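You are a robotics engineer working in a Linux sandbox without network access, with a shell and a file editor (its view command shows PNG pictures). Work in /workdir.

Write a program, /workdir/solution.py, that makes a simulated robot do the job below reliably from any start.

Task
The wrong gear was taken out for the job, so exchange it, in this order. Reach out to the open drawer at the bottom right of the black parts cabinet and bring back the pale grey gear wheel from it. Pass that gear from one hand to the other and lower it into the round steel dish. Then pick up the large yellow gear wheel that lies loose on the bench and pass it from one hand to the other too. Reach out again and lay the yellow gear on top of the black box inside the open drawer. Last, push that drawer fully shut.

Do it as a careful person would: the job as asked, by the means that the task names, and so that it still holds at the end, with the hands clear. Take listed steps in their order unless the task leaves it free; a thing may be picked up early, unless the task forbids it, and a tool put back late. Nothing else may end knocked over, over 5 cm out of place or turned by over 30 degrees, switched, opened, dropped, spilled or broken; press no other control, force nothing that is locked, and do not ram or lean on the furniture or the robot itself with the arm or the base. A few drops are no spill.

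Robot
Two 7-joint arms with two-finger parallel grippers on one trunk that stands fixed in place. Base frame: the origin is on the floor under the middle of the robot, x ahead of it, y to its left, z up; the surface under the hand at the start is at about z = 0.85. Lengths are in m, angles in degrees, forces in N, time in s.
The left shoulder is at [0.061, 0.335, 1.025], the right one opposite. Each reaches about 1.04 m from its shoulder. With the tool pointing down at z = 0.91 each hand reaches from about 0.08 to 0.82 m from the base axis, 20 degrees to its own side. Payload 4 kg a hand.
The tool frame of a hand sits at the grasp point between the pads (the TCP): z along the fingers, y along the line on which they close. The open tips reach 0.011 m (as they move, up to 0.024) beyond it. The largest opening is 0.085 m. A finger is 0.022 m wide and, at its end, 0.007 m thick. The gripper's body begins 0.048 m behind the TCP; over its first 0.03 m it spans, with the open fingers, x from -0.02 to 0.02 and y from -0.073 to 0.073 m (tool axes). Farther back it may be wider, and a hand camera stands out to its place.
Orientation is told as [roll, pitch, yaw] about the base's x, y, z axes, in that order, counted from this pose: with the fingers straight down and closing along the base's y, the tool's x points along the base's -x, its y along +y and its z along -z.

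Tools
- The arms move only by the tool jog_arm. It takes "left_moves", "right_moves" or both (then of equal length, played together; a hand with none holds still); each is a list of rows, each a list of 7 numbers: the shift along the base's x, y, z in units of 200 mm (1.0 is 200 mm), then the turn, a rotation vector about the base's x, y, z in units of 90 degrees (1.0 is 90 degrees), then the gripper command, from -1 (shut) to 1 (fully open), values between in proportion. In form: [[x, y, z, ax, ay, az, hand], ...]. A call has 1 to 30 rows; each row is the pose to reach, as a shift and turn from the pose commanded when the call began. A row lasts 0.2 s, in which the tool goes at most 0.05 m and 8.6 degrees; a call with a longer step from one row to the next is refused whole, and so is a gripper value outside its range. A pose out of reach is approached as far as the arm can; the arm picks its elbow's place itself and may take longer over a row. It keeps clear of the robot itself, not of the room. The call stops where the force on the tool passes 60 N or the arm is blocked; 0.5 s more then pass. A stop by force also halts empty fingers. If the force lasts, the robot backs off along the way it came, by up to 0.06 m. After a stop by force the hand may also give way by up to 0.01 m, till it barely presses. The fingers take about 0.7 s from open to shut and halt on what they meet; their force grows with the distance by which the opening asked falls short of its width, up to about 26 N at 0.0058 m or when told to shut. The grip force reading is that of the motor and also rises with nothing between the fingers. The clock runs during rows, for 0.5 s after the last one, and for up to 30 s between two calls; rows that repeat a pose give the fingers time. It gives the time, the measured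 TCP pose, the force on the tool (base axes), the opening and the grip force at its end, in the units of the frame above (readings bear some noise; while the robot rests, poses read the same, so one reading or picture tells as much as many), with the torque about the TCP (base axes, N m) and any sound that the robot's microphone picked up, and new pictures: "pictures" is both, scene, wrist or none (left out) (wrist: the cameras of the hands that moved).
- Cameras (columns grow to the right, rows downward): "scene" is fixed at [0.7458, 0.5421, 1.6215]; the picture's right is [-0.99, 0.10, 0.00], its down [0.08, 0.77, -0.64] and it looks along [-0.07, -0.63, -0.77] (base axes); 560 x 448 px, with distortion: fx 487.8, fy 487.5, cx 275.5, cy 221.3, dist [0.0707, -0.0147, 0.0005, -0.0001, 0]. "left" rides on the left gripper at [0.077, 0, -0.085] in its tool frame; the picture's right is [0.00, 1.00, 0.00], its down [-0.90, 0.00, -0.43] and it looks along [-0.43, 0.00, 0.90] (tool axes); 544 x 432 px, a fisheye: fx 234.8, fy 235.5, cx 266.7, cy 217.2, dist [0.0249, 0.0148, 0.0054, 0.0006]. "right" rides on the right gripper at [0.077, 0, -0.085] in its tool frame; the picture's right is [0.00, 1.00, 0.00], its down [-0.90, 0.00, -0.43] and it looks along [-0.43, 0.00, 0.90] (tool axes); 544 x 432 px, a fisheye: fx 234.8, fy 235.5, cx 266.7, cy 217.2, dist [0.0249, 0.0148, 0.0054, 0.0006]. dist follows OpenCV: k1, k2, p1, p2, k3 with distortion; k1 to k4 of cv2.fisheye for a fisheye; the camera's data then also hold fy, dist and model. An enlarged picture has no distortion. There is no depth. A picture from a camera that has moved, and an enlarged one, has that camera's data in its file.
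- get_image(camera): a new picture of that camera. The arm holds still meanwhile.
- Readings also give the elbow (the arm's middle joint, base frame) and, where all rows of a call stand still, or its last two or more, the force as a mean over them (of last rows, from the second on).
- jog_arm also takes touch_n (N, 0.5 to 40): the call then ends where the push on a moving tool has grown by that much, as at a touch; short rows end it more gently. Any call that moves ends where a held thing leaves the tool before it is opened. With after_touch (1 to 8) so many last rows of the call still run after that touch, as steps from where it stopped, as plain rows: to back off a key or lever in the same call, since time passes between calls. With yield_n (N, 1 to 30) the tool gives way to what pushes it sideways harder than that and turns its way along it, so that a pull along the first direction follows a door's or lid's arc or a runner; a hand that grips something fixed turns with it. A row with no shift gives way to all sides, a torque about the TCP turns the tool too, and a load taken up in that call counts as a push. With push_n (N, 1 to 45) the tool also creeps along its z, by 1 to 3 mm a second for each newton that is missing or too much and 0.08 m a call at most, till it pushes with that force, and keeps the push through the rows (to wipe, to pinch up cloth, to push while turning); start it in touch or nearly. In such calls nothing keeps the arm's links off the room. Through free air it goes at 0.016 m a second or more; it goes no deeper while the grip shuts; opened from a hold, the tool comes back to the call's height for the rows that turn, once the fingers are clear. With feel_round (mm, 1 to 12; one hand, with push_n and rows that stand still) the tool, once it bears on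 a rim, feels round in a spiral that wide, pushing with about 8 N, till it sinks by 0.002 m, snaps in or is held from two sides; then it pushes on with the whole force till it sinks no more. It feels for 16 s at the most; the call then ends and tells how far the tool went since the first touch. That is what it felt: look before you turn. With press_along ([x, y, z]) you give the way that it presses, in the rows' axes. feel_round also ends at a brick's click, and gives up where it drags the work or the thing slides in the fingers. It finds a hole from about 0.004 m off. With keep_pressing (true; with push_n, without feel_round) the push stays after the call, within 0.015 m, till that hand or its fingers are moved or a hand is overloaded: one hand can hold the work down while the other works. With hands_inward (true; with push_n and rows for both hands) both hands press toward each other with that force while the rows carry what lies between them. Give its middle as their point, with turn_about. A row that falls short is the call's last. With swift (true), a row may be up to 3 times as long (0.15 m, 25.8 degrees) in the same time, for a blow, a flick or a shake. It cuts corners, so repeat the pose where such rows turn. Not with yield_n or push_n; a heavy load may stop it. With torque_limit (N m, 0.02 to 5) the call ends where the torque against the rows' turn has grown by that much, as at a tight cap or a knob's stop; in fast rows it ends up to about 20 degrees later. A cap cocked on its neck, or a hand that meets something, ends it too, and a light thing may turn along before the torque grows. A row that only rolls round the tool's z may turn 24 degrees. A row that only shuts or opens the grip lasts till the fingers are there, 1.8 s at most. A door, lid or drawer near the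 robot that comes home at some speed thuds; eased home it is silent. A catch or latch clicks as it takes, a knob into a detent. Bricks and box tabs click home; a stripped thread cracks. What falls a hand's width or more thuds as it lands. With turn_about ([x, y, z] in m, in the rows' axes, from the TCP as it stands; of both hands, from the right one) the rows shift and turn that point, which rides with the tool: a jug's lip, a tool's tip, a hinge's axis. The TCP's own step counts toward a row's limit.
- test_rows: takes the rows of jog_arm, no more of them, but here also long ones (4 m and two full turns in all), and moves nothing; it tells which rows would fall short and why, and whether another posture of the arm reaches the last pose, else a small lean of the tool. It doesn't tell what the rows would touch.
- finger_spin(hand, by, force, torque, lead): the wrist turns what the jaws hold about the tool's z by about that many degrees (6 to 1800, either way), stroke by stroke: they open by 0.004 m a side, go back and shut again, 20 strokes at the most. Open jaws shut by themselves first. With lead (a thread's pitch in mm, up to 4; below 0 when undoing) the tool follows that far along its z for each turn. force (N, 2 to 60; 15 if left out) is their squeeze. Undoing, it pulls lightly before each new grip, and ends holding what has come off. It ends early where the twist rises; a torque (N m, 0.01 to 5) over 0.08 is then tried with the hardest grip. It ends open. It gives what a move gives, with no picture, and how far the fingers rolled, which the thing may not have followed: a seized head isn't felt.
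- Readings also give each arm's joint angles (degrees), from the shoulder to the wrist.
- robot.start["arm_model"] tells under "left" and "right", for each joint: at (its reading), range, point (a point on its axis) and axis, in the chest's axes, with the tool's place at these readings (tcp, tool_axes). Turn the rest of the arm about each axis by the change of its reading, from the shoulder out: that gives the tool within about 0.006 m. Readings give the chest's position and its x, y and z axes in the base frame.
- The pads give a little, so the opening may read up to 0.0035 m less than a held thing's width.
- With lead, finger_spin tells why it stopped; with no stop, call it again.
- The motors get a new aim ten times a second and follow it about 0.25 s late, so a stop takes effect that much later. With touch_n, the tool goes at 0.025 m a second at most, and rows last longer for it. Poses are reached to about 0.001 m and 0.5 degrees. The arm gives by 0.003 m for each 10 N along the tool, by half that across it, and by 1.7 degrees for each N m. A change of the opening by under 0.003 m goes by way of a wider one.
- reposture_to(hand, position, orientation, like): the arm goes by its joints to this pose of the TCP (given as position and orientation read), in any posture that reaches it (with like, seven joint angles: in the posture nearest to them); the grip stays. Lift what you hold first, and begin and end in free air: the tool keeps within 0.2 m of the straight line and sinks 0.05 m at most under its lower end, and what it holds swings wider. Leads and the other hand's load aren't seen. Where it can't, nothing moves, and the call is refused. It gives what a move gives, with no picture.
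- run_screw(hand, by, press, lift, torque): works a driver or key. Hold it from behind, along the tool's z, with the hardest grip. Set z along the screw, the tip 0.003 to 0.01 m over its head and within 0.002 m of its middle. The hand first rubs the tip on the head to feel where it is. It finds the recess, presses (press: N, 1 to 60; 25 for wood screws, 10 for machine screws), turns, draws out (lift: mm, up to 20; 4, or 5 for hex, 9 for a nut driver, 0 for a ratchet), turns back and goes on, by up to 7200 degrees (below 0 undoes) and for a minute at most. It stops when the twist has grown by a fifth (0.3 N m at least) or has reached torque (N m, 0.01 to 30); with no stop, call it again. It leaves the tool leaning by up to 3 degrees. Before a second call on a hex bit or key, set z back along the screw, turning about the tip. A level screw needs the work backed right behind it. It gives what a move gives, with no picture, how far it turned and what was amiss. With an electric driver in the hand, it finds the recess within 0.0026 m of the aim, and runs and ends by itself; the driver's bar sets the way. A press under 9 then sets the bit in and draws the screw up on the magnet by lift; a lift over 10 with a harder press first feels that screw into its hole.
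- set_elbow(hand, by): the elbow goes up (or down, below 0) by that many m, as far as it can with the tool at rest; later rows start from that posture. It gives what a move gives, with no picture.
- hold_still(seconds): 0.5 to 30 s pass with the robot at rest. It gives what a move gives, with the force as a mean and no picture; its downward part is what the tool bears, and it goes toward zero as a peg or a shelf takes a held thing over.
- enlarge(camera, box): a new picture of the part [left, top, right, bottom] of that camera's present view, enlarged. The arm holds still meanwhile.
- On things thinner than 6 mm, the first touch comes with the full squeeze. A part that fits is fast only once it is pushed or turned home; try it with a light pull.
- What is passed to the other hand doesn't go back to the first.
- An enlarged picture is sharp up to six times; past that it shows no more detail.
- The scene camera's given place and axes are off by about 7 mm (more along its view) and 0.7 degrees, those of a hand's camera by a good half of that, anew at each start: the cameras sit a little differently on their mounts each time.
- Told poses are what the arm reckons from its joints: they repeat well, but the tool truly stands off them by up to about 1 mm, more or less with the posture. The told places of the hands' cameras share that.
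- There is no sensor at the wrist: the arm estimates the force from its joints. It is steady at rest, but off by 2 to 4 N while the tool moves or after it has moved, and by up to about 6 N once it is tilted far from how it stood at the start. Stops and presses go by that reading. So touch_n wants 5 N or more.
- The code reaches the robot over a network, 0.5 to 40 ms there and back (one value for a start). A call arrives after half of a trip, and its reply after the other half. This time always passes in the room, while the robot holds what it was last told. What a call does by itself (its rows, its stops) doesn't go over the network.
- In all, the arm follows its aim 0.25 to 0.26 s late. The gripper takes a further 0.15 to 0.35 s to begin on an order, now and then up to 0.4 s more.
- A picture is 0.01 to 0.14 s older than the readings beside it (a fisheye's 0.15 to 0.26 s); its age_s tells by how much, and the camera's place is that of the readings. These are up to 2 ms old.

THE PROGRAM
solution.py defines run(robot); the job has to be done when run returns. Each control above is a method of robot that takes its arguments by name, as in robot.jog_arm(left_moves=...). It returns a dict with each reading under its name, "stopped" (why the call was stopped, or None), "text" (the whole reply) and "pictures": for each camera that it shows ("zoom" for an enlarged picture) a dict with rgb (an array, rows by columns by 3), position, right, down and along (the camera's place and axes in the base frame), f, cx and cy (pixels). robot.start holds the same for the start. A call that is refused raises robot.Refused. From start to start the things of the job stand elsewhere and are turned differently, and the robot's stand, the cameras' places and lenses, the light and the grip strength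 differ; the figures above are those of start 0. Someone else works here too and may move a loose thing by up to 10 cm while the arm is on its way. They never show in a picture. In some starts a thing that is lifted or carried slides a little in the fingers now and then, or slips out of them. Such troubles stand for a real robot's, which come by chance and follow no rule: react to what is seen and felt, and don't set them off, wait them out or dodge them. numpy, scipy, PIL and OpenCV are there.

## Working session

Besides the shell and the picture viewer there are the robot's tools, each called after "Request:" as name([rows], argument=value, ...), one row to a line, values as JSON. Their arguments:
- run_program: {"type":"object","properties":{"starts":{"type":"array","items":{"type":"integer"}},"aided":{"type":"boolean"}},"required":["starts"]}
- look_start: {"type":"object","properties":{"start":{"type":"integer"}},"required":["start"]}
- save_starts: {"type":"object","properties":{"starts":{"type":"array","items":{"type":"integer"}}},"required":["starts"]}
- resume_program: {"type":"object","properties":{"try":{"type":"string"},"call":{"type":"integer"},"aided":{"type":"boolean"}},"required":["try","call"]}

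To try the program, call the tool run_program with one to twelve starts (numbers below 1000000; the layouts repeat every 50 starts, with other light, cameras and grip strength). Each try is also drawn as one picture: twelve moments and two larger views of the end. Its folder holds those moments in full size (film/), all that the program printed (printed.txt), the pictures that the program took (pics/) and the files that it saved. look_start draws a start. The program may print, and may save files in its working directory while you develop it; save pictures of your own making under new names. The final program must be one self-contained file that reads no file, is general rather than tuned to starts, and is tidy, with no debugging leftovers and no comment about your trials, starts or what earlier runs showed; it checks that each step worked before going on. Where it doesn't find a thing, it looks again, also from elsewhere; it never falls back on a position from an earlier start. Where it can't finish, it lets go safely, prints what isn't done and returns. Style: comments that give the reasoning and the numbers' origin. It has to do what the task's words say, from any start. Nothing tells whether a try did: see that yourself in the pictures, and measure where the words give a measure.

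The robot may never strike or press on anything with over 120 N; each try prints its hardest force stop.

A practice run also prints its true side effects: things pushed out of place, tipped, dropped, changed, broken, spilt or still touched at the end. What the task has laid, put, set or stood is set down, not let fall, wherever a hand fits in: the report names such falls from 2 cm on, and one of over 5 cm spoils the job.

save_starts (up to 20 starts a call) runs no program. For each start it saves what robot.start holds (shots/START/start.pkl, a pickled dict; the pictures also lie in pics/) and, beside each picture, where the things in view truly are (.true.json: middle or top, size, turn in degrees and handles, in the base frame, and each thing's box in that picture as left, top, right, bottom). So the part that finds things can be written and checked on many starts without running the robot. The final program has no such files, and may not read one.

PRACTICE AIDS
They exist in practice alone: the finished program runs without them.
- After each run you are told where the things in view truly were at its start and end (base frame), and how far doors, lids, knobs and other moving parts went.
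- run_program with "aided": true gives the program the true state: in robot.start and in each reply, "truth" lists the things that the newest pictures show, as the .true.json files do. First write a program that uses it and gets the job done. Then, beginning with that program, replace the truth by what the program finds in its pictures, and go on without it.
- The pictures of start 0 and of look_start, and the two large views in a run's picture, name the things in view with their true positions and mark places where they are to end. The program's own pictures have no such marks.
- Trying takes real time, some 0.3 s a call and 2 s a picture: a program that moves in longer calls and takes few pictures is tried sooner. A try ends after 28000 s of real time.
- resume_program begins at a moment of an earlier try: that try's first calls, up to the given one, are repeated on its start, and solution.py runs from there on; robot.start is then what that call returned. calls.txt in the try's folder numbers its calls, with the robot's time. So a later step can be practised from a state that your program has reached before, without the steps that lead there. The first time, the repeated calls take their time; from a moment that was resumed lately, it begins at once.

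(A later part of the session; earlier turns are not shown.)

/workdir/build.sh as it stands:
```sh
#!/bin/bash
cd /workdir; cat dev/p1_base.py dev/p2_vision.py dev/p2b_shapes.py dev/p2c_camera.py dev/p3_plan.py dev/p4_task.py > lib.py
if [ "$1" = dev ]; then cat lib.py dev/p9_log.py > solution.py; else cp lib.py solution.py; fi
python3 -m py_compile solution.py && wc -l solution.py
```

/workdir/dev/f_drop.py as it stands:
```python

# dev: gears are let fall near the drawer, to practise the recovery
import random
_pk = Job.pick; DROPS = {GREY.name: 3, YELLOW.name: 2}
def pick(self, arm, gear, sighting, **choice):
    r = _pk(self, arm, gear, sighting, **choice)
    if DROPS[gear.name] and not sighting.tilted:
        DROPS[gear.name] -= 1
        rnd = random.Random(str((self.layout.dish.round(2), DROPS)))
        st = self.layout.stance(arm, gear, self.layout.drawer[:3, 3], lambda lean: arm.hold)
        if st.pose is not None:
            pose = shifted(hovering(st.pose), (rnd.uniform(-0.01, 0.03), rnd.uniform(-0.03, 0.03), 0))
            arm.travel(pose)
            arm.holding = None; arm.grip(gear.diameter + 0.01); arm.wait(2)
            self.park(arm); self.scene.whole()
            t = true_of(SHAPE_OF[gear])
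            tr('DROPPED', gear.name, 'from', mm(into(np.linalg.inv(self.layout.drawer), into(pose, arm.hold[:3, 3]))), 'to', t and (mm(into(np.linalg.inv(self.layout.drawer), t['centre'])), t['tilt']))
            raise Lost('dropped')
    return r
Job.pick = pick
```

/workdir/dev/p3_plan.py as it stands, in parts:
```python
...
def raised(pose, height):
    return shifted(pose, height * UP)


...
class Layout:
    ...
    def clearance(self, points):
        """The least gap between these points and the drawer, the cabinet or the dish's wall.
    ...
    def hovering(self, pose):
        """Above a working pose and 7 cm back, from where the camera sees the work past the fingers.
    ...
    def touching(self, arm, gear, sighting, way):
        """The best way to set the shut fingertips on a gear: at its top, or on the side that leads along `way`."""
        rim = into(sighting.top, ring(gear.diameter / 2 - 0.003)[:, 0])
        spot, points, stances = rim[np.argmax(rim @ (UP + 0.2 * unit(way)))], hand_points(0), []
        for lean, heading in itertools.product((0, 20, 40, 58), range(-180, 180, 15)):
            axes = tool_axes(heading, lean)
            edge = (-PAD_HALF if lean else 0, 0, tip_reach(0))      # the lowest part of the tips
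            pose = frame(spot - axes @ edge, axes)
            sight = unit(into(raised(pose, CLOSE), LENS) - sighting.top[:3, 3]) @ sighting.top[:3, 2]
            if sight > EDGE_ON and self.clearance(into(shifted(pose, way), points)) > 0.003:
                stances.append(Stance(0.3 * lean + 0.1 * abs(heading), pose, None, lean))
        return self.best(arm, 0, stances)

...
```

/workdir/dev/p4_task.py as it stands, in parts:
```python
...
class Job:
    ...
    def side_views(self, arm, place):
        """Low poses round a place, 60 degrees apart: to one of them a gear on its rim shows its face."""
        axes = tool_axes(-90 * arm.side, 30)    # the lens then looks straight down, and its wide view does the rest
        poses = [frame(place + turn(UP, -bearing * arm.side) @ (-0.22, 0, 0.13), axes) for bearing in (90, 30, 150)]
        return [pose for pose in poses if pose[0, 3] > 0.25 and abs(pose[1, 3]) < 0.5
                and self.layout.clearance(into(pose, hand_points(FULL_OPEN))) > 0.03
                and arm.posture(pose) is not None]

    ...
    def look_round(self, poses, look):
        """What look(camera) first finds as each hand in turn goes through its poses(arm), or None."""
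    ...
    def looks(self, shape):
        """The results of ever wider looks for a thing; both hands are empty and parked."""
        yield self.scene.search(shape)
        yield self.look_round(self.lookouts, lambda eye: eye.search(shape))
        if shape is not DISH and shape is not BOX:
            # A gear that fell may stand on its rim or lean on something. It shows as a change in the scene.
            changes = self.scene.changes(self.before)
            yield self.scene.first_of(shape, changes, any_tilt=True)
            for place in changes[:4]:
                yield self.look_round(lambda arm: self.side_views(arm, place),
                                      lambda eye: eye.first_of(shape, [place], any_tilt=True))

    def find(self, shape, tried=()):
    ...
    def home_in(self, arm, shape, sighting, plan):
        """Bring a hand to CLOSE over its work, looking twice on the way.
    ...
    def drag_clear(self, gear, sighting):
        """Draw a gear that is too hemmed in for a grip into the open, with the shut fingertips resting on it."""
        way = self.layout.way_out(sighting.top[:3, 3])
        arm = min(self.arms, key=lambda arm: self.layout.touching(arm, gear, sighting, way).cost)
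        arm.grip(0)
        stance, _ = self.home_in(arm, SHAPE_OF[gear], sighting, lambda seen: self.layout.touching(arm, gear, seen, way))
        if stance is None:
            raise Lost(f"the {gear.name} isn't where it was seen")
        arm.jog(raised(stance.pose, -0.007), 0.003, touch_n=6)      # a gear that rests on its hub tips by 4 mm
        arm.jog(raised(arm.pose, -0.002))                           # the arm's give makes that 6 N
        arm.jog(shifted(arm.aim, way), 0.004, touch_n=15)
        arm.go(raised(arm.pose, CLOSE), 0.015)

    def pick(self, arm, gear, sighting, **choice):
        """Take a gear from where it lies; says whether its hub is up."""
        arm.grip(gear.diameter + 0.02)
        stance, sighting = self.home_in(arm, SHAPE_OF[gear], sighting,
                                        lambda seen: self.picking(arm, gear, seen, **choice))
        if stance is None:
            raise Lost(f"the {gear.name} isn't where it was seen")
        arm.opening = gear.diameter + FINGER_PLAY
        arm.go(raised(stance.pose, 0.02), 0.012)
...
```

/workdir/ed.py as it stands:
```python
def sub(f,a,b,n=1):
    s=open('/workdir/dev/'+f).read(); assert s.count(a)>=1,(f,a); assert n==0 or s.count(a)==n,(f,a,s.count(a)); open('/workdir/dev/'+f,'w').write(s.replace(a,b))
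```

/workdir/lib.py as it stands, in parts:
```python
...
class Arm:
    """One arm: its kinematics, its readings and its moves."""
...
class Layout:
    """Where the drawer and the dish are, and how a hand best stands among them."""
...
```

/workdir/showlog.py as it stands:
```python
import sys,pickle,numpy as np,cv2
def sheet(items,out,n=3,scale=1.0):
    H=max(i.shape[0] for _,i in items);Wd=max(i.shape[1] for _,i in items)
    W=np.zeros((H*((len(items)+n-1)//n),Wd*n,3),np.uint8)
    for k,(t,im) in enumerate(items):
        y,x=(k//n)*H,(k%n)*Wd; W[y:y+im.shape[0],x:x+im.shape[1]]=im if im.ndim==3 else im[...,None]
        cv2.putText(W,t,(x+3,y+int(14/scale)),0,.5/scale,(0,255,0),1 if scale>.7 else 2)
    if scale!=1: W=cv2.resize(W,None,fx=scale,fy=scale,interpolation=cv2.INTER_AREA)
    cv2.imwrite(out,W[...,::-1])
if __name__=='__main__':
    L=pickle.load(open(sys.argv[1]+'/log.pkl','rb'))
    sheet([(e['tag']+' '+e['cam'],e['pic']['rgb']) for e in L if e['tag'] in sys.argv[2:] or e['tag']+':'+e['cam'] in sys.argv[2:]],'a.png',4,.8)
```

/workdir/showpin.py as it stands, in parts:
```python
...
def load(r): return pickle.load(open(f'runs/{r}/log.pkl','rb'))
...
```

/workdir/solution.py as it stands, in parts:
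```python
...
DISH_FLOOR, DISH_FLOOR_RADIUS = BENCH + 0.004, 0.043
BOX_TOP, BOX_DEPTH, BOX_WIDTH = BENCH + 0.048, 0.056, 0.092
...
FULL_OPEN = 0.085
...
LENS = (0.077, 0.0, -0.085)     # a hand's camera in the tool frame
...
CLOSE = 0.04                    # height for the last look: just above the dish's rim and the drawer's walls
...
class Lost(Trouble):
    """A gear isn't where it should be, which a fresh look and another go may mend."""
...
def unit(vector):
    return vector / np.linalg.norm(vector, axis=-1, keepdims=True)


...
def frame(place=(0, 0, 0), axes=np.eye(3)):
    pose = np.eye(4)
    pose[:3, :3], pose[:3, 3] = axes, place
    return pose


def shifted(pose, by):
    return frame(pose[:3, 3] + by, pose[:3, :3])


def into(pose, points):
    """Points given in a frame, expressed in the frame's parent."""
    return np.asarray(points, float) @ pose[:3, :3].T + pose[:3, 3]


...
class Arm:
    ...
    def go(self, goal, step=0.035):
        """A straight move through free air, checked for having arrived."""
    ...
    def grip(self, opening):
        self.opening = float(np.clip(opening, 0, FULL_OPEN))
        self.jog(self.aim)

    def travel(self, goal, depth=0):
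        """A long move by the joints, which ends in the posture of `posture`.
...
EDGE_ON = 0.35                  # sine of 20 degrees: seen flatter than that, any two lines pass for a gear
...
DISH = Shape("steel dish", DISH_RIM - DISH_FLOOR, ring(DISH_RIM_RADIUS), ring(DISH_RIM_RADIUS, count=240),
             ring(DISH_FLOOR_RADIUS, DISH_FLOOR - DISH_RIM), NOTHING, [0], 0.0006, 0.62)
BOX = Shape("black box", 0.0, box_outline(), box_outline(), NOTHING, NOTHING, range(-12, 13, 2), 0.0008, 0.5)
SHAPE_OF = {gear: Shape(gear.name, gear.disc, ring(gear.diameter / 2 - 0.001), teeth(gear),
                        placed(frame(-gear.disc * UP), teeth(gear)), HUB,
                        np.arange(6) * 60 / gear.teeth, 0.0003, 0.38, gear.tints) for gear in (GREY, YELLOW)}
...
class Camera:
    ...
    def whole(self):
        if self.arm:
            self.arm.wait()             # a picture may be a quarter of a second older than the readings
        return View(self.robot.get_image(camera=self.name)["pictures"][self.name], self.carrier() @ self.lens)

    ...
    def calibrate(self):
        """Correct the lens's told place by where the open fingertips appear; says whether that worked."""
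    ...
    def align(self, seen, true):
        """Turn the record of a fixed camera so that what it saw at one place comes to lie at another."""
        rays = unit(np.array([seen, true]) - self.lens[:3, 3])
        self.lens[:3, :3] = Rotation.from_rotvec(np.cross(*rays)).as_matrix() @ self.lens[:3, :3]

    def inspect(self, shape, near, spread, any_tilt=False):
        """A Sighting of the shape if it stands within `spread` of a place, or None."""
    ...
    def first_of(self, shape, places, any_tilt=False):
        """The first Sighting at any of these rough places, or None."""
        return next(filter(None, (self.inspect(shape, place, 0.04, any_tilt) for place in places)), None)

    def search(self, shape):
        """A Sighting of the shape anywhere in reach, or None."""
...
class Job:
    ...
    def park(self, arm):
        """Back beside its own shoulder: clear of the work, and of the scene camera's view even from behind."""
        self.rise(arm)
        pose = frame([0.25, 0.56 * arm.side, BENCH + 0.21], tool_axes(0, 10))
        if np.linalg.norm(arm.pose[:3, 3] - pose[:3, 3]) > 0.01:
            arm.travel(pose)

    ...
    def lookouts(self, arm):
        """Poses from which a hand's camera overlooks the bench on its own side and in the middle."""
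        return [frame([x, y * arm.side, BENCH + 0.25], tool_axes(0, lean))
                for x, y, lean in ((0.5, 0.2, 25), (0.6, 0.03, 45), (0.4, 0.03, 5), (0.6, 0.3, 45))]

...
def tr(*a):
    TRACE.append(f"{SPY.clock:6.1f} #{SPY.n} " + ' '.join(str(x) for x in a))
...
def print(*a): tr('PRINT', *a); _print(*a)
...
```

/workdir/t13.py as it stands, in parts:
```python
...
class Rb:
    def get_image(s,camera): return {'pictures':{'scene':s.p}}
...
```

```bash
cd /workdir && cat > mkres.py <<'E'
# dev: hook to resume after a fall. usage: mkres.py RUN beforepic GEAR boxx boxy dishx dishy
import sys,pickle,json,base64,cv2
run,pic,gear=sys.argv[1:4]; bx,by,dx,dy=map(float,sys.argv[4:8])
st=pickle.load(open('shots/0/start.pkl','rb'))
opt={c:json.load(open(f'runs/{run}/pics/000_{c}.json')) for c in ('scene','left','right')}
jpg=base64.b64encode(cv2.imencode('.jpg',cv2.imread(f'runs/{run}/pics/{pic}_scene.png'),[1,97])[1]).decode()
print(f'''
import base64
MODEL={json.dumps(st['arm_model'],default=lambda a:a.tolist())}
_init=Job.__init__
def init(self, robot):
    s = robot.start
    tr('start has', 'arm_model' in s, list(s.get('pictures') or []))
    s.setdefault('arm_model', MODEL)
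    s['pictures'] = {{c: robot.get_image(camera=c)['pictures'][c] for c in ('scene', 'left', 'right')}}
    _init(self, robot)
    for a in self.arms: a.opening = a.width
Job.__init__=init
def get_ready(self):
    self.layout.drawer = frame([{bx}, {by}, BOX_TOP]); self.layout.dish = np.array([{dx}, {dy}, DISH_FLOOR])
    for arm in self.arms:
        arm.grip(FULL_OPEN); arm.travel(self.lookouts(arm)[0]); self.eyes[arm].calibrate(); self.park(arm)
    rough = self.scene.inspect(BOX, self.layout.drawer[:3, 3], 0.05)
    self.scene.align(rough.place, self.layout.drawer[:3, 3])
    self.before = self.scene.whole()
    self.before.rgb = cv2.imdecode(np.frombuffer(base64.b64decode("{jpg}"), np.uint8), 1)[..., ::-1].copy()
Job.get_ready=get_ready
_dl=Job.deliver
Job.deliver=lambda self, gear: _dl(self, gear) if gear is {gear} else None
Job.shut_drawer=lambda self: None
''')
E
./build.sh dev && python3 mkres.py 025_start30 034 GREY .777 -.029 .267 .376 >> solution.py && python3 -m py_compile solution.py
```

```text
1397 solution.py
```

Request:
resume_program(try="025_start30", call=61, aided=true)

```text
start 30: the program crashed; ended at 118 s after 0 calls; force stops 0; side effects: none; picture: runs/028_start30/film.png
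truly, at the start (base frame, m): large gear wheel middle [0.773, -0.031, 0.903], turned -90.0 degrees; parts dish middle [0.267, 0.376, 0.867], turned 81.0 degrees; large gear wheel middle [0.656, -0.091, 0.855], turned -128.0 degrees; project box middle [0.777, -0.029, 0.886], turned -90.0 degrees; bottom-row far-right drawer middle [0.803, -0.029, 0.889], slid to 0.115 (shut 0.0, open 0.118); sweep button middle [0.487, 0.508, 0.883], slid to -0.0 (shut 0.0, open 0.003); battery pack middle [0.541, 0.512, 0.896], turned -90.0 degrees; relay middle [0.86, -0.07, 1.11], turned -90.0 degrees; servo tester switch middle [0.487, 0.544, 0.882], turned to -12.0 degrees (shut -12.0, open 12.0); servo horn middle [0.549, 0.578, 0.921], turned to -0.0 degrees (shut -92.0, open 92.0); servo tester middle [0.515, 0.55, 0.884], turned -90.0 degrees
truly, at the end (base frame, m): large gear wheel middle [0.788, 0.046, 0.874], turned -179.0 degrees; parts dish middle [0.267, 0.376, 0.867], turned 81.0 degrees; large gear wheel middle [0.656, -0.091, 0.855], turned -128.0 degrees; project box middle [0.778, -0.028, 0.886], turned -90.0 degrees; bottom-row far-right drawer middle [0.804, -0.029, 0.889], slid to 0.1147 (shut 0.0, open 0.118); servo tester switch middle [0.487, 0.544, 0.882], turned to -12.0 degrees (shut -12.0, open 12.0); servo angle dial middle [0.491, 0.588, 0.889], turned to -0.0 degrees (shut -90.0, open 90.0); sweep button middle [0.487, 0.508, 0.883], slid to -0.0 (shut 0.0, open 0.003); servo tester middle [0.515, 0.55, 0.884], turned -90.0 degrees; servo horn middle [0.549, 0.578, 0.921], turned to -0.0 degrees (shut -92.0, open 92.0); battery pack middle [0.541, 0.512, 0.896], turned -90.0 degrees; practice board middle [0.52, 0.69, 0.858], turned -86.0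 degrees; jumper wire middle [0.479, 0.751, 0.852], turned -55.0 degrees; flux brush middle [0.488, 0.825, 0.866], turned -32.0 degrees; jumper wire middle [0.52, 0.779, 0.852], turned -15.0 degrees; three-way terminal block middle [0.578, 0.715, 0.857], turned -62.0 degrees
truly, parts that move: bottom-row far-right drawer slides from 0 (shut) to 118 (open) mm: 115 at the start, 114.7 to 115 on the way, 114.7 at the end; sweep button slides from 0 (shut) to 3 (open) mm: -0 at the start, -0 to -0 on the way, -0 at the end; servo tester switch turns from -12 (shut) to 12 (open) degrees: -12 at the start, -12 to -12 on the way, -12 at the end; servo horn turns from -92 (shut) to 92 (open) degrees: -0 at the start, -0 to -0 on the way, -0 at the end; servo angle dial turns from -90 (shut) to 90 (open) degrees: -0 at the start, -0 to -0 on the way, -0 at the end; fifth-lowest-row far-right drawer slides from 0 (shut) to 118 (open) mm: 4 at the start, 4 to 4 on the way, 4 at the end; fourth-lowest-row far-right drawer slides from 0 (shut) to 118 (open) mm: 0 at the start, 0 to 0 on the way, 0 at the end; fifth-lowest-row fourth-from-left drawer slides from 0 (shut) to 118 (open) mm: 0 at the start, 0 to 0 on the way, 0 at the end
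n_code
          ~~~~~~~~~~~~~~^^^^^^^^^^^^^^^
  File "<frozen runpy>", line 294, in run_path
  File "<frozen runpy>", line 98, in _run_module_code
  File "<frozen runpy>", line 88, in _run_code
  File "solution.py", line 1400, in <module>
    MODEL={"left": {"at": [6.04, 11.98, -21.09, 77.78, 4.28, 91.01, 153.37], "range": [[-175.0, 175.0], [-126.0, 126.0], [-175.0, 175.0], [2.0, 145.0], [-175.0, 175.0], [-117.0, 117.0], [-175.0, 175.0]], "point": [[0.06, 0.33, -0.1284], [0.0606, 0.3353, 0.0], [0.1047, 0.3371, 0.2058], [0.1453, 0.3268, 0.4121], [0.3287, 0.2277, 0.4162], [0.4233, 0.1801, 0.4181], [0.4232, 0.1799, 0.2507]], "axis": [[0.0, 0.0, -1.0], [0.1052, 0.9944, 0.0], [0.2065, -0.0218, 0.9782], [0.4482, 0.8908, -0.0747], [0.8937, -0.4482, 0.0177], [0.4483, 0.8939, -0.0001], [0.0, -0.0001, -1.0]], "slides": [false, false, false, false, false, false, false], "tcp": [0.4232, 0.1799, 0.1086], "tool_axes": [[-1.0, 0.0001, 0.0], [0.0001, 1.0, -0.0001], [0.0, -0.0001, -1.0]]}, "right": {"at": [9.4, 19.01, -28.3, 71.79, 8.82, 91.34, 143.81], "range": [[-175.0, 175.0], [-126.0, 126.0], [-175.0, 175.0], [2.0, 145.0], [-175.0, 175.0], [-117.0, 117.0], [-175.0, 175.0]], "point": [[0.06, -0.33, -0.1284], [0.0609, -0.3353, 0.0], [0.1295, -0.3304, 0.1989], [0.1934, -0.3141, 0.3988], [0.3579, -0.1861, 0.4046], [0.4433, -0.1234, 0.407], [0.443, -0.1232, 0.2395]], "axis": [[0.0, 0.0, 1.0], [-0.1633, 0.9866, 0.0], [-0.3214, -0.0532, -0.9454], [-0.586, 0.7954, 0.1545], [-0.807, -0.5901, -0.023], [-0.5903, 0.8072, 0.0012], [0.001, -0.0007, 1.0]], "slides": [false, false, false, false, false, false, false], "tcp": [0.4429, -0.123, 0.0975], "tool_axes": [[-1.0, 0.0003, 0.001], [0.0003, 1.0, 0.0007], [-0.001, 0.0007, -1.0]]}}
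                                                                                                                                                                                                                                                                                                                                                                                                                                                                                                                                                                                                       ^^^^^
NameError: name 'false' is not defined. Did you mean: 'False'?
```

```bash
cd /workdir && sed -i "s/^import base64$/import base64; false = False/" mkres.py && ./build.sh dev && python3 mkres.py 025_start30 034 GREY .777 -.029 .267 .376 >> solution.py && grep -c "false = False" solution.py
```

```text
1397 solution.py
1
```

Request:
resume_program(try="025_start30", call=61, aided=true)

```text
start 30: the program ran to its end; ended at 1499 s after 1185 calls; force stops 0; side effects: none; picture: runs/029_start30/film.png
truly, at the start (base frame, m): large gear wheel middle [0.773, -0.031, 0.903], turned -90.0 degrees; parts dish middle [0.267, 0.376, 0.867], turned 81.0 degrees; large gear wheel middle [0.656, -0.091, 0.855], turned -128.0 degrees; project box middle [0.777, -0.029, 0.886], turned -90.0 degrees; bottom-row far-right drawer middle [0.803, -0.029, 0.889], slid to 0.115 (shut 0.0, open 0.118); sweep button middle [0.487, 0.508, 0.883], slid to -0.0 (shut 0.0, open 0.003); battery pack middle [0.541, 0.512, 0.896], turned -90.0 degrees; relay middle [0.86, -0.07, 1.11], turned -90.0 degrees; servo tester switch middle [0.487, 0.544, 0.882], turned to -12.0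 degrees (shut -12.0, open 12.0); servo horn middle [0.549, 0.578, 0.921], turned to -0.0 degrees (shut -92.0, open 92.0); servo tester middle [0.515, 0.55, 0.884], turned -90.0 degrees
truly, at the end (base frame, m): large gear wheel middle [0.788, 0.046, 0.874], turned -179.0 degrees; parts dish middle [0.267, 0.376, 0.867], turned 81.0 degrees; large gear wheel middle [0.656, -0.091, 0.855], turned -128.0 degrees; project box middle [0.778, -0.028, 0.886], turned -90.0 degrees; bottom-row far-right drawer middle [0.804, -0.029, 0.889], slid to 0.1147 (shut 0.0, open 0.118); servo tester switch middle [0.487, 0.544, 0.882], turned to -12.0 degrees (shut -12.0, open 12.0); servo angle dial middle [0.491, 0.588, 0.889], turned to -0.0 degrees (shut -90.0, open 90.0); sweep button middle [0.487, 0.508, 0.883], slid to -0.0 (shut 0.0, open 0.003); servo tester middle [0.515, 0.55, 0.884], turned -90.0 degrees; servo horn middle [0.549, 0.578, 0.921], turned to -0.0 degrees (shut -92.0, open 92.0); battery pack middle [0.541, 0.512, 0.896], turned -90.0 degrees; practice board middle [0.52, 0.69, 0.858], turned -86.0 degrees; jumper wire middle [0.479, 0.751, 0.852], turned -55.0 degrees; flux brush middle [0.488, 0.825, 0.866], turned -32.0 degrees; jumper wire middle [0.52, 0.779, 0.852], turned -15.0 degrees; three-way terminal block middle [0.578, 0.715, 0.857], turned -62.0 degrees
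truly, parts that move: bottom-row far-right drawer slides from 0 (shut) to 118 (open) mm: 115 at the start, 114.7 to 115 on the way, 114.7 at the end; sweep button slides from 0 (shut) to 3 (open) mm: -0 at the start, -0 to -0 on the way, -0 at the end; servo tester switch turns from -12 (shut) to 12 (open) degrees: -12 at the start, -12 to -12 on the way, -12 at the end; servo horn turns from -92 (shut) to 92 (open) degrees: -0 at the start, -0 to -0 on the way, -0 at the end; servo angle dial turns from -90 (shut) to 90 (open) degrees: -0 at the start, -0 to -0 on the way, -0 at the end; fifth-lowest-row fourth-from-left drawer slides from 0 (shut) to 118 (open) mm: 0 at the start, 0 to 0 on the way, 0 at the end; fourth-lowest-row fourth-from-left drawer slides from 0 (shut) to 118 (open) mm: 0 at the start, 0 to 0 on the way, 0 at the end; fifth-lowest-row third-from-left drawer slides from 0 (shut) to 118 (open) mm: 0 at the start, 0 to 0 on the way, 0 at the end
Looking again: the right hand finds no way to the grey gear.
Looking again: the right hand finds no way to the grey gear.
Looking again: the right hand finds no way to the grey gear.
Stopped: the grey gear can't be got from where it lies. Not done: grey gear into the dish; yellow gear on to the box; drawer shut.
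```

```bash
cd /workdir && grep -v " pin\|search\|None err None" runs/029_start30/trace.txt | sed 's/np\.//g; s/float64//; s/ gear//' | cut -c1-150 | head -24; python3 - <<'E'
from dv import *
class R: pass
r=R(); r.start=pickle.load(open('shots/0/start.pkl','rb'))
arms=[Arm(r,n,dict(r.start)) for n in ('right','left')]
L=Layout(); L.drawer=frame([.777,-.029,BOX_TOP]); L.dish=np.array([.267,.376,DISH_FLOOR])
for e in pickle.load(open('runs/029_start30/log.pkl','rb')):
    if e['tilting'] and e['support']>.3: print(round(e['clock']),e['pose'][:3,3],round(e['support'],2),e['found'][:3,3],e['found'][:3,2])
E
```

```text
   0.0 #0 start has True []
 120.0 #4  fingers right (0.085,) 0.0852 lag [0.0, 0.1, -0.5] [0.2499, -0.56, 1.06]
 127.9 #8  calibrate True [76.2, 2.4, -81.8]
 136.4 #11  fingers left (0.085,) 0.0852 lag [0.0, -0.1, 0.0] [0.2501, 0.5599, 1.0602]
 144.3 #15  calibrate True [81.8, 1.6, -92.2]
 151.7 #18  inspect scene ([0.7758, -0.0398, 0.898], (-0.3), 0) err [-2.2, -11.8]
 151.7 #19 find grey 
 335.4 #259  inspect scene ([0.7877, 0.0507, 0.85], False_, 90) err [-0.3, 4.7]
 335.4 #259 drag_clear grey 
 353.1 #260   jog right {} True miss [0.0, -0.2, 0.0] [0.0, -1.9, 0.2]
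 353.1 #260  fingers right (0,) 0.0 lag [0.0, -0.2, 0.0] [0.25, -0.5602, 1.06]
 353.1 #260 PRINT Looking again: the right hand finds no way to the grey.
 353.1 #260 free_hands
 354.4 #261  fingers right (0.04,) 0.04 lag [0.0, -0.2, 0.0] [0.25, -0.5602, 1.06]
 354.4 #261 find grey 
 537.4 #501  inspect scene ([0.7876, 0.0506, 0.85], False_, 90) err [-0.4, 4.6]
 727.6 #567 drag_clear grey 
 729.1 #568   jog right {} True miss [0.2, 0.4, 0.4] [1.5, -0.6, -0.4]
 729.1 #568  fingers right (0,) 0.0 lag [0.2, 0.4, 0.4] [0.2502, -0.5596, 1.0604]
 729.1 #568 PRINT Looking again: the right hand finds no way to the grey.
 729.1 #568 free_hands
 730.5 #569  fingers right (0.04,) 0.04 lag [0.2, 0.4, 0.4] [0.2502, -0.5596, 1.0604]
 730.5 #569 find grey 
 913.4 #809  inspect scene ([0.7876, 0.0506, 0.85], False_, 90) err [-0.4, 4.6]
335 [0.273 0.697 1.756] 0.53 [0.787 0.052 0.876] [-0.002  1.    -0.002]
335 [0.273 0.697 1.756] 0.53 [0.787 0.052 0.876] [-0.002  1.    -0.002]
537 [0.273 0.697 1.756] 0.52 [0.785 0.054 0.878] [-0.005  1.    -0.006]
537 [0.273 0.697 1.756] 0.52 [0.785 0.054 0.878] [-0.005  1.    -0.006]
913 [0.273 0.697 1.756] 0.52 [0.785 0.054 0.879] [-0.004  1.    -0.006]
913 [0.273 0.697 1.756] 0.52 [0.785 0.054 0.879] [-0.004  1.    -0.006]
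1302 [0.273 0.697 1.756] 0.52 [0.786 0.053 0.877] [-0.005  1.    -0.006]
1302 [0.273 0.697 1.756] 0.52 [0.786 0.053 0.877] [-0.005  1.    -0.006]
1450 [0.602 0.115 1.101] 0.33 [ 0.765 -0.02   0.838] [0.619 0.128 0.775]
1450 [0.602 0.115 1.101] 0.33 [ 0.764 -0.019  0.839] [0.62  0.127 0.774]
```

```bash
cd /workdir && python3 - <<'E'
from ed import sub
sub('p3_plan.py','''            sight = unit(into(raised(pose, CLOSE), LENS) - sighting.top[:3, 3]) @ sighting.top[:3, 2]
            if sight > EDGE_ON and self.clearance(into(shifted(pose, way), points)) > 0.003:
''','''            if self.clearance(into(shifted(pose, way), points)) > 0.003:
''')
sub('p4_task.py','''        arm.grip(0)
        stance, _ = self.home_in(arm, SHAPE_OF[gear], sighting, lambda seen: self.layout.touching(arm, gear, seen, way))
        if stance is None:
            raise Lost(f"the {gear.name} isn't where it was seen")
''','''        arm.grip(0)

        def hover_over(seen):
            stance = self.layout.touching(arm, gear, seen, way)
            if stance.pose is None:
                raise Lost(f"no finger gets at the {gear.name}")
            arm.travel(self.layout.hovering(stance.pose))
            return stance

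        stance = hover_over(sighting)
        closer = self.eyes[arm].inspect(SHAPE_OF[gear], sighting.place, 0.03, sighting.tilted)
        if closer:
            stance = hover_over(closer)
        elif not sighting.tilted:       # one on its rim may be edge-on from here
            raise Lost(f"the {gear.name} isn't where it was seen")
        arm.go(raised(stance.pose, CLOSE))
''')
sub('p4_task.py','''        yield self.scene.search(shape)
        yield self.look_round(self.lookouts, lambda eye: eye.search(shape))
        if shape is not DISH and shape is not BOX:
            # A gear that fell may stand on its rim or lean on something. It shows as a change in the scene.
            changes = self.scene.changes(self.before)
            yield self.scene.first_of(shape, changes, any_tilt=True)
            for place in changes[:4]:
                yield self.look_round(lambda arm: self.side_views(arm, place),
                                      lambda eye: eye.first_of(shape, [place], any_tilt=True))
''','''        yield self.scene.search(shape)
        # A gear that fell may stand on its rim or lean on something. It shows as a change in the scene.
        changes = [] if shape is DISH or shape is BOX else self.scene.changes(self.before)
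        yield self.scene.first_of(shape, changes, any_tilt=True)
        yield self.look_round(self.lookouts, lambda eye: eye.search(shape))
        for place in changes[:4]:
            yield self.look_round(lambda arm: self.side_views(arm, place),
                                  lambda eye: eye.first_of(shape, [place], any_tilt=True))
''')
E
./build.sh dev && python3 t18.py | head -3 && python3 mkres.py 025_start30 034 GREY .777 -.029 .267 .376 >> solution.py
```

```text
1407 solution.py
s30 [ inf 182.] way [-0.03   0.052  0.   ] [(34, 40, -15), (34, 40, -15)] 0.2
right [123.  inf] way [-0.03  -0.052  0.   ] [(30, 40, 15), (44, 40, 0)] 0.2
front [inf inf] way [-0.06  0.    0.  ] [None, None] 0.2
```

Request:
resume_program(try="025_start30", call=61, aided=true)

```text
start 30: the program ran to its end; ended at 421 s after 191 calls; force stops 0; side effects: none; picture: runs/030_start30/film.png
truly, at the start (base frame, m): large gear wheel middle [0.773, -0.031, 0.903], turned -90.0 degrees; parts dish middle [0.267, 0.376, 0.867], turned 81.0 degrees; large gear wheel middle [0.656, -0.091, 0.855], turned -128.0 degrees; project box middle [0.777, -0.029, 0.886], turned -90.0 degrees; bottom-row far-right drawer middle [0.803, -0.029, 0.889], slid to 0.115 (shut 0.0, open 0.118); sweep button middle [0.487, 0.508, 0.883], slid to -0.0 (shut 0.0, open 0.003); battery pack middle [0.541, 0.512, 0.896], turned -90.0 degrees; relay middle [0.86, -0.07, 1.11], turned -90.0 degrees; servo tester switch middle [0.487, 0.544, 0.882], turned to -12.0 degrees (shut -12.0, open 12.0); servo horn middle [0.549, 0.578, 0.921], turned to -0.0 degrees (shut -92.0, open 92.0); servo tester middle [0.515, 0.55, 0.884], turned -90.0 degrees
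truly, at the end (base frame, m): large gear wheel middle [0.268, 0.376, 0.859], turned 2.0 degrees; parts dish middle [0.267, 0.376, 0.867], turned 81.0 degrees; large gear wheel middle [0.656, -0.091, 0.855], turned -128.0 degrees; project box middle [0.778, -0.028, 0.886], turned -90.0 degrees; bottom-row far-right drawer middle [0.804, -0.029, 0.889], slid to 0.1147 (shut 0.0, open 0.118); servo tester switch middle [0.487, 0.544, 0.882], turned to -12.0 degrees (shut -12.0, open 12.0); servo angle dial middle [0.491, 0.588, 0.889], turned to -0.0 degrees (shut -90.0, open 90.0); sweep button middle [0.487, 0.508, 0.883], slid to -0.0 (shut 0.0, open 0.003); jumper wire middle [0.457, 0.628, 0.852], turned 50.0 degrees; servo tester middle [0.515, 0.55, 0.884], turned -90.0 degrees; servo horn middle [0.549, 0.578, 0.921], turned to -0.0 degrees (shut -92.0, open 92.0); battery pack middle [0.541, 0.512, 0.896], turned -90.0 degrees; practice board middle [0.52, 0.69, 0.858], turned -86.0 degrees; jumper wire middle [0.479, 0.751, 0.852], turned -55.0 degrees; flux brush middle [0.488, 0.825, 0.866], turned -32.0 degrees; jumper wire middle [0.52, 0.779, 0.852], turned -15.0 degrees
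truly, parts that move: bottom-row far-right drawer slides from 0 (shut) to 118 (open) mm: 115 at the start, 114.7 to 115 on the way, 114.7 at the end; sweep button slides from 0 (shut) to 3 (open) mm: -0 at the start, -0 to -0 on the way, -0 at the end; servo tester switch turns from -12 (shut) to 12 (open) degrees: -12 at the start, -12 to -12 on the way, -12 at the end; servo horn turns from -92 (shut) to 92 (open) degrees: -0 at the start, -0 to -0 on the way, -0 at the end; servo angle dial turns from -90 (shut) to 90 (open) degrees: -0 at the start, -0 to -0 on the way, -0 at the end; fifth-lowest-row fourth-from-left drawer slides from 0 (shut) to 118 (open) mm: 0 at the start, 0 to 0 on the way, 0 at the end; fourth-lowest-row fourth-from-left drawer slides from 0 (shut) to 118 (open) mm: 0 at the start, 0 to 0 on the way, 0 at the end; fifth-lowest-row third-from-left drawer slides from 0 (shut) to 118 (open) mm: 0 at the start, 0 to 0 on the way, 0 at the end
Looking again: the grey gear slipped from the left hand.
Looking again: the grey gear slipped from the right hand.
The gears are exchanged and the drawer is shut.
```

```bash
cd /workdir && grep -v " pin\|search\|None err None" runs/030_start30/trace.txt | sed 's/np\.//g; s/float64//; s/ gear//' | cut -c1-130 | sed -n '7,26p'; sed -i 's/pose = shifted(hovering(st.pose), (rnd.uniform(-0.01, 0.03)/pose = shifted(self.layout.hovering(st.pose), (rnd.uniform(0.035, 0.065)/' dev/f_drop.py; ./build.sh dev && cat dev/f_drop.py >> solution.py
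```

```text
 151.7 #19 find grey 
 151.7 #35  inspect scene ([0.7877, 0.0507, 0.85], False_, 90) err [-0.3, 4.7]
 151.7 #35 drag_clear grey 
 171.8 #36   jog right {} True miss [-0.1, 0.0, 0.0] [0.9, -1.0, -0.4]
 171.8 #36  fingers right (0,) 0.0 lag [-0.1, 0.0, 0.0] [0.2499, -0.56, 1.06]
 189.8 #43   jog right {} True miss [0.4, -0.2, 0.9] [0.2, -1.6, 0.0]
 193.6 #44 stopped jog_arm stopped in row 16 (right hand): the force on the tool changed by as much as was asked; the
 193.6 #44   jog right {'touch_n': 6} False miss [0.6, 0.2, 8.7] [-0.4, -1.0, 0.9]
 194.3 #45   jog right {} True miss [-0.9, 0.1, 2.3] [0.5, -1.1, 1.2]
 198.1 #46   jog right {'touch_n': 15} True miss [-0.5, -0.3, -0.2] [0.6, -2.2, -0.1]
 199.3 #47   jog right {} True miss [-1.2, -0.2, -0.5] [0.3, -1.1, -0.7]
 199.3 #47 free_hands
 200.7 #48  fingers right (0.04,) 0.04 lag [-1.1, -0.3, 0.0] [0.7478, 0.1042, 0.9598]
 216.6 #55 find grey 
 216.6 #61  inspect scene ([0.7778, 0.0726, 0.85], True_, 0) err [-0.2, -1.4]
 216.6 #61 pick left grey 
 220.2 #62  fingers left (0.0678,) 0.0684 lag [0.2, 0.1, 0.0] [0.2502, 0.5601, 1.06]
 230.9 #68  inspect left ([0.7764, -0.026, 0.898], (-0.3), 0) err [-1.6, 2.0]
 232.2 #70  inspect left ([0.7776, 0.0739, 0.85], True_, 0) err [-0.4, -0.1]
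 235.0 #73  inspect left ([0.7781, 0.0736, 0.85], True_, 0) err [0.1, -0.4]
1407 solution.py
```

Request:
run_program(starts=[30,82,86,83], aided=true)

```text
start 30: the program ran to its end; ended at 726 s after 442 calls; force stops 0; side effects: gear yellow was dropped, not set down; gear grey was dropped, not set down; picture: runs/031_start30/film.png
truly, at the start (base frame, m): large gear wheel middle [0.773, -0.031, 0.903], turned -90.0 degrees; parts dish middle [0.267, 0.376, 0.867], turned 81.0 degrees; large gear wheel middle [0.656, -0.091, 0.855], turned -128.0 degrees; project box middle [0.777, -0.029, 0.886], turned -90.0 degrees; bottom-row far-right drawer middle [0.803, -0.029, 0.889], slid to 0.115 (shut 0.0, open 0.118); sweep button middle [0.487, 0.508, 0.883], slid to -0.0 (shut 0.0, open 0.003); battery pack middle [0.541, 0.512, 0.896], turned -90.0 degrees; relay middle [0.86, -0.07, 1.11], turned -90.0 degrees; servo tester switch middle [0.487, 0.544, 0.882], turned to -12.0 degrees (shut -12.0, open 12.0); servo horn middle [0.549, 0.578, 0.921], turned to -0.0 degrees (shut -92.0, open 92.0); servo tester middle [0.515, 0.55, 0.884], turned -90.0 degrees
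truly, at the end (base frame, m): large gear wheel middle [0.269, 0.377, 0.859], turned -34.0 degrees; parts dish middle [0.267, 0.376, 0.867], turned 81.0 degrees; large gear wheel middle [0.888, -0.029, 0.903], turned 34.0 degrees; project box middle [0.89, -0.029, 0.886], turned -90.0 degrees; bottom-row far-right drawer middle [0.919, -0.029, 0.889], slid to 0.0 (shut 0.0, open 0.118); servo tester switch middle [0.487, 0.544, 0.882], turned to -12.0 degrees (shut -12.0, open 12.0); servo angle dial middle [0.491, 0.588, 0.889], turned to -0.0 degrees (shut -90.0, open 90.0); sweep button middle [0.487, 0.508, 0.883], slid to -0.0 (shut 0.0, open 0.003); servo tester middle [0.515, 0.55, 0.884], turned -90.0 degrees; servo horn middle [0.549, 0.578, 0.921], turned to -0.0 degrees (shut -92.0, open 92.0); battery pack middle [0.541, 0.512, 0.896], turned -90.0 degrees; practice board middle [0.52, 0.69, 0.858], turned -86.0 degrees; jumper wire middle [0.479, 0.751, 0.852], turned -55.0 degrees; flux brush middle [0.488, 0.825, 0.866], turned -32.0 degrees; jumper wire middle [0.52, 0.779, 0.852], turned -15.0 degrees; three-way terminal block middle [0.578, 0.715, 0.857], turned -62.0 degrees
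truly, parts that move: bottom-row far-right drawer slides from 0 (shut) to 118 (open) mm: 115 at the start, -0 to 115 on the way, 0 at the end; sweep button slides from 0 (shut) to 3 (open) mm: -0 at the start, -0 to -0 on the way, -0 at the end; servo tester switch turns from -12 (shut) to 12 (open) degrees: -12 at the start, -12 to -12 on the way, -12 at the end; servo horn turns from -92 (shut) to 92 (open) degrees: -0 at the start, -0 to -0 on the way, -0 at the end; servo angle dial turns from -90 (shut) to 90 (open) degrees: -0 at the start, -0 to -0 on the way, -0 at the end; fifth-lowest-row far-right drawer slides from 0 (shut) to 118 (open) mm: 4 at the start, 4 to 4 on the way, 4 at the end; fourth-lowest-row far-right drawer slides from 0 (shut) to 118 (open) mm: 0 at the start, 0 to 0 on the way, 0 at the end; fifth-lowest-row fourth-from-left drawer slides from 0 (shut) to 118 (open) mm: 0 at the start, 0 to 0 on the way, 0 at the end
Looking again: dropped.
Looking again: dropped.
Looking again: dropped.
Looking again: dropped.
Looking again: the yellow gear slipped from the right hand.
Looking again: dropped.
Looking again: the yellow gear slipped from the left hand.
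The gears are exchanged and the drawer is shut.

start 82: the program ran to its end; ended at 979 s after 715 calls; force stops 0; side effects: gear grey was dropped, not set down; gear yellow was dropped, not set down; picture: runs/031_start82/film.png
truly, at the start (base frame, m): large gear wheel middle [0.823, 0.019, 0.903], turned -90.0 degrees; parts dish middle [0.596, 0.156, 0.867], turned 65.0 degrees; large gear wheel middle [0.636, -0.125, 0.855], turned -125.0 degrees; project box middle [0.827, 0.021, 0.886], turned -90.0 degrees; bottom-row far-right drawer middle [0.853, 0.021, 0.889], slid to 0.115 (shut 0.0, open 0.118); sweep button middle [0.537, 0.558, 0.883], slid to -0.0 (shut 0.0, open 0.003)
truly, at the end (base frame, m): large gear wheel middle [0.598, 0.155, 0.859], turned 83.0 degrees; parts dish middle [0.596, 0.156, 0.867], turned 65.0 degrees; large gear wheel middle [0.941, 0.019, 0.903], turned 157.0 degrees; project box middle [0.94, 0.021, 0.886], turned -90.0 degrees; bottom-row far-right drawer middle [0.968, 0.021, 0.889], slid to -0.0 (shut 0.0, open 0.118); servo tester switch middle [0.537, 0.594, 0.882], turned to -12.0 degrees (shut -12.0, open 12.0); servo angle dial middle [0.541, 0.638, 0.889], turned to -0.0 degrees (shut -90.0, open 90.0); servo tester middle [0.565, 0.6, 0.884], turned -90.0 degrees; battery pack middle [0.591, 0.562, 0.896], turned -90.0 degrees; servo horn middle [0.599, 0.628, 0.921], turned to -0.0 degrees (shut -92.0, open 92.0); practice board middle [0.57, 0.74, 0.858], turned -86.0 degrees; jumper wire middle [0.529, 0.801, 0.852], turned -55.0 degrees
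truly, parts that move: bottom-row far-right drawer slides from 0 (shut) to 118 (open) mm: 115 at the start, -0 to 115 on the way, -0 at the end; sweep button slides from 0 (shut) to 3 (open) mm: -0 at the start, -0 to -0 on the way, -0 at the end; servo tester switch turns from -12 (shut) to 12 (open) degrees: -12 at the start, -12 to -12 on the way, -12 at the end; servo horn turns from -92 (shut) to 92 (open) degrees: -0 at the start, -0 to -0 on the way, -0 at the end; servo angle dial turns from -90 (shut) to 90 (open) degrees: -0 at the start, -0 to -0 on the way, -0 at the end; fifth-lowest-row far-right drawer slides from 0 (shut) to 118 (open) mm: 4 at the start, 4 to 4 on the way, 4 at the end; fourth-lowest-row far-right drawer slides from 0 (shut) to 118 (open) mm: 0 at the start, 0 to 0 on the way, 0 at the end; motors drawer slides from 0 (shut) to 118 (open) mm: 0 at the start, 0 to 0 on the way, 0 at the end
Looking again: dropped.
Looking again: dropped.
Looking again: dropped.
Looking again: the grey gear isn't where it was seen.
Looking again: dropped.
Looking again: dropped.
The gears are exchanged and the drawer is shut.

start 86: the program ran to its end; ended at 839 s after 496 calls; force stops 0; side effects: gear grey was dropped, not set down; gear yellow was dropped, not set down; picture: runs/031_start86/film.png
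truly, at the start (base frame, m): large gear wheel middle [0.873, -0.031, 0.903], turned -90.0 degrees; parts dish middle [0.546, 0.203, 0.867], turned -90.0 degrees; large gear wheel middle [0.733, -0.221, 0.855], turned 75.0 degrees; project box middle [0.877, -0.029, 0.886], turned -90.0 degrees; bottom-row far-right drawer middle [0.903, -0.029, 0.889], slid to 0.115 (shut 0.0, open 0.118)
truly, at the end (base frame, m): large gear wheel middle [0.547, 0.202, 0.859], turned -122.0 degrees; parts dish middle [0.546, 0.203, 0.867], turned -90.0 degrees; large gear wheel middle [0.99, -0.029, 0.903], turned 123.0 degrees; project box middle [0.99, -0.029, 0.886], turned -90.0 degrees; bottom-row far-right drawer middle [1.019, -0.029, 0.889], slid to 0.0 (shut 0.0, open 0.118); servo tester switch middle [0.587, 0.544, 0.882], turned to -12.0 degrees (shut -12.0, open 12.0); servo angle dial middle [0.591, 0.588, 0.889], turned to -0.0 degrees (shut -90.0, open 90.0); sweep button middle [0.587, 0.508, 0.883], slid to -0.0 (shut 0.0, open 0.003); servo tester middle [0.615, 0.55, 0.884], turned -90.0 degrees; servo horn middle [0.649, 0.578, 0.921], turned to -0.0 degrees (shut -92.0, open 92.0); battery pack middle [0.641, 0.512, 0.896], turned -90.0 degrees; practice board middle [0.62, 0.69, 0.858], turned -86.0 degrees
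truly, parts that move: bottom-row far-right drawer slides from 0 (shut) to 118 (open) mm: 115 at the start, -0 to 115 on the way, 0 at the end; sweep button slides from 0 (shut) to 3 (open) mm: -0 at the start, -0 to -0 on the way, -0 at the end; servo tester switch turns from -12 (shut) to 12 (open) degrees: -12 at the start, -12 to -12 on the way, -12 at the end; servo angle dial turns from -90 (shut) to 90 (open) degrees: -0 at the start, -0 to -0 on the way, -0 at the end; servo horn turns from -92 (shut) to 92 (open) degrees: -0 at the start, -0 to -0 on the way, -0 at the end; fourth-lowest-row far-right drawer slides from 0 (shut) to 118 (open) mm: 0 at the start, 0 to 0 on the way, 0 at the end; fifth-lowest-row far-right drawer slides from 0 (shut) to 118 (open) mm: 4 at the start, 4 to 4 on the way, 4 at the end; third-lowest-row far-right drawer slides from 0 (shut) to 118 (open) mm: 0 at the start, 0 to 0 on the way, 0 at the end
Looking again: dropped.
Looking again: dropped.
Looking again: the grey gear isn't where it was seen.
Looking again: dropped.
Looking again: dropped.
Looking again: the yellow gear isn't where it was seen.
Looking again: dropped.
The gears are exchanged and the drawer is shut.

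start 83: the program ran to its end; ended at 1284 s after 546 calls; force stops 0; side effects: gear grey was dropped, not set down; large gear wheel was let fall 16 cm into its place; picture: runs/031_start83/film.png
truly, at the start (base frame, m): large gear wheel middle [0.923, -0.081, 0.903], turned -90.0 degrees; parts dish middle [0.475, 0.309, 0.867], turned -80.0 degrees; large gear wheel middle [0.66, -0.263, 0.855], turned 127.0 degrees; project box middle [0.927, -0.079, 0.886], turned -90.0 degrees; bottom-row far-right drawer middle [0.953, -0.079, 0.889], slid to 0.115 (shut 0.0, open 0.118)
truly, at the end (base frame, m): large gear wheel middle [0.88, -0.059, 0.855], turned -60.0 degrees; parts dish middle [0.475, 0.309, 0.867], turned -80.0 degrees; large gear wheel middle [0.66, -0.263, 0.855], turned 127.0 degrees; project box middle [0.928, -0.081, 0.886], turned -90.0 degrees; bottom-row far-right drawer middle [0.954, -0.079, 0.889], slid to 0.1139 (shut 0.0, open 0.118); servo angle dial middle [0.641, 0.538, 0.889], turned to -0.0 degrees (shut -90.0, open 90.0); servo tester switch middle [0.637, 0.494, 0.882], turned to -12.0 degrees (shut -12.0, open 12.0); sweep button middle [0.637, 0.458, 0.883], slid to -0.0 (shut 0.0, open 0.003)
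truly, parts that move: bottom-row far-right drawer slides from 0 (shut) to 118 (open) mm: 115 at the start, 113.9 to 115 on the way, 113.9 at the end; sweep button slides from 0 (shut) to 3 (open) mm: -0 at the start, -0 to -0 on the way, -0 at the end; servo tester switch turns from -12 (shut) to 12 (open) degrees: -12 at the start, -12 to -12 on the way, -12 at the end; servo angle dial turns from -90 (shut) to 90 (open) degrees: -0 at the start, -0 to -0 on the way, -0 at the end; servo horn turns from -92 (shut) to 92 (open) degrees: -0 at the start, -0 to -0 on the way, -0 at the end; fourth-lowest-row far-right drawer slides from 0 (shut) to 118 (open) mm: 0 at the start, 0 to 0 on the way, 0 at the end; fifth-lowest-row far-right drawer slides from 0 (shut) to 118 (open) mm: 4 at the start, 4 to 4 on the way, 4 at the end; third-lowest-row far-right drawer slides from 0 (shut) to 118 (open) mm: 0 at the start, 0 to 0 on the way, 0 at the end
Looking again: dropped.
Looking again: the grey gear isn't where it was seen.
Looking again: dropped.
Looking again: no finger gets at the grey gear.
Looking again: no finger gets at the grey gear.
Looking again: no finger gets at the grey gear.
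Stopped: the grey gear keeps getting away. Not done: grey gear into the dish; yellow gear on to the box; drawer shut.
```

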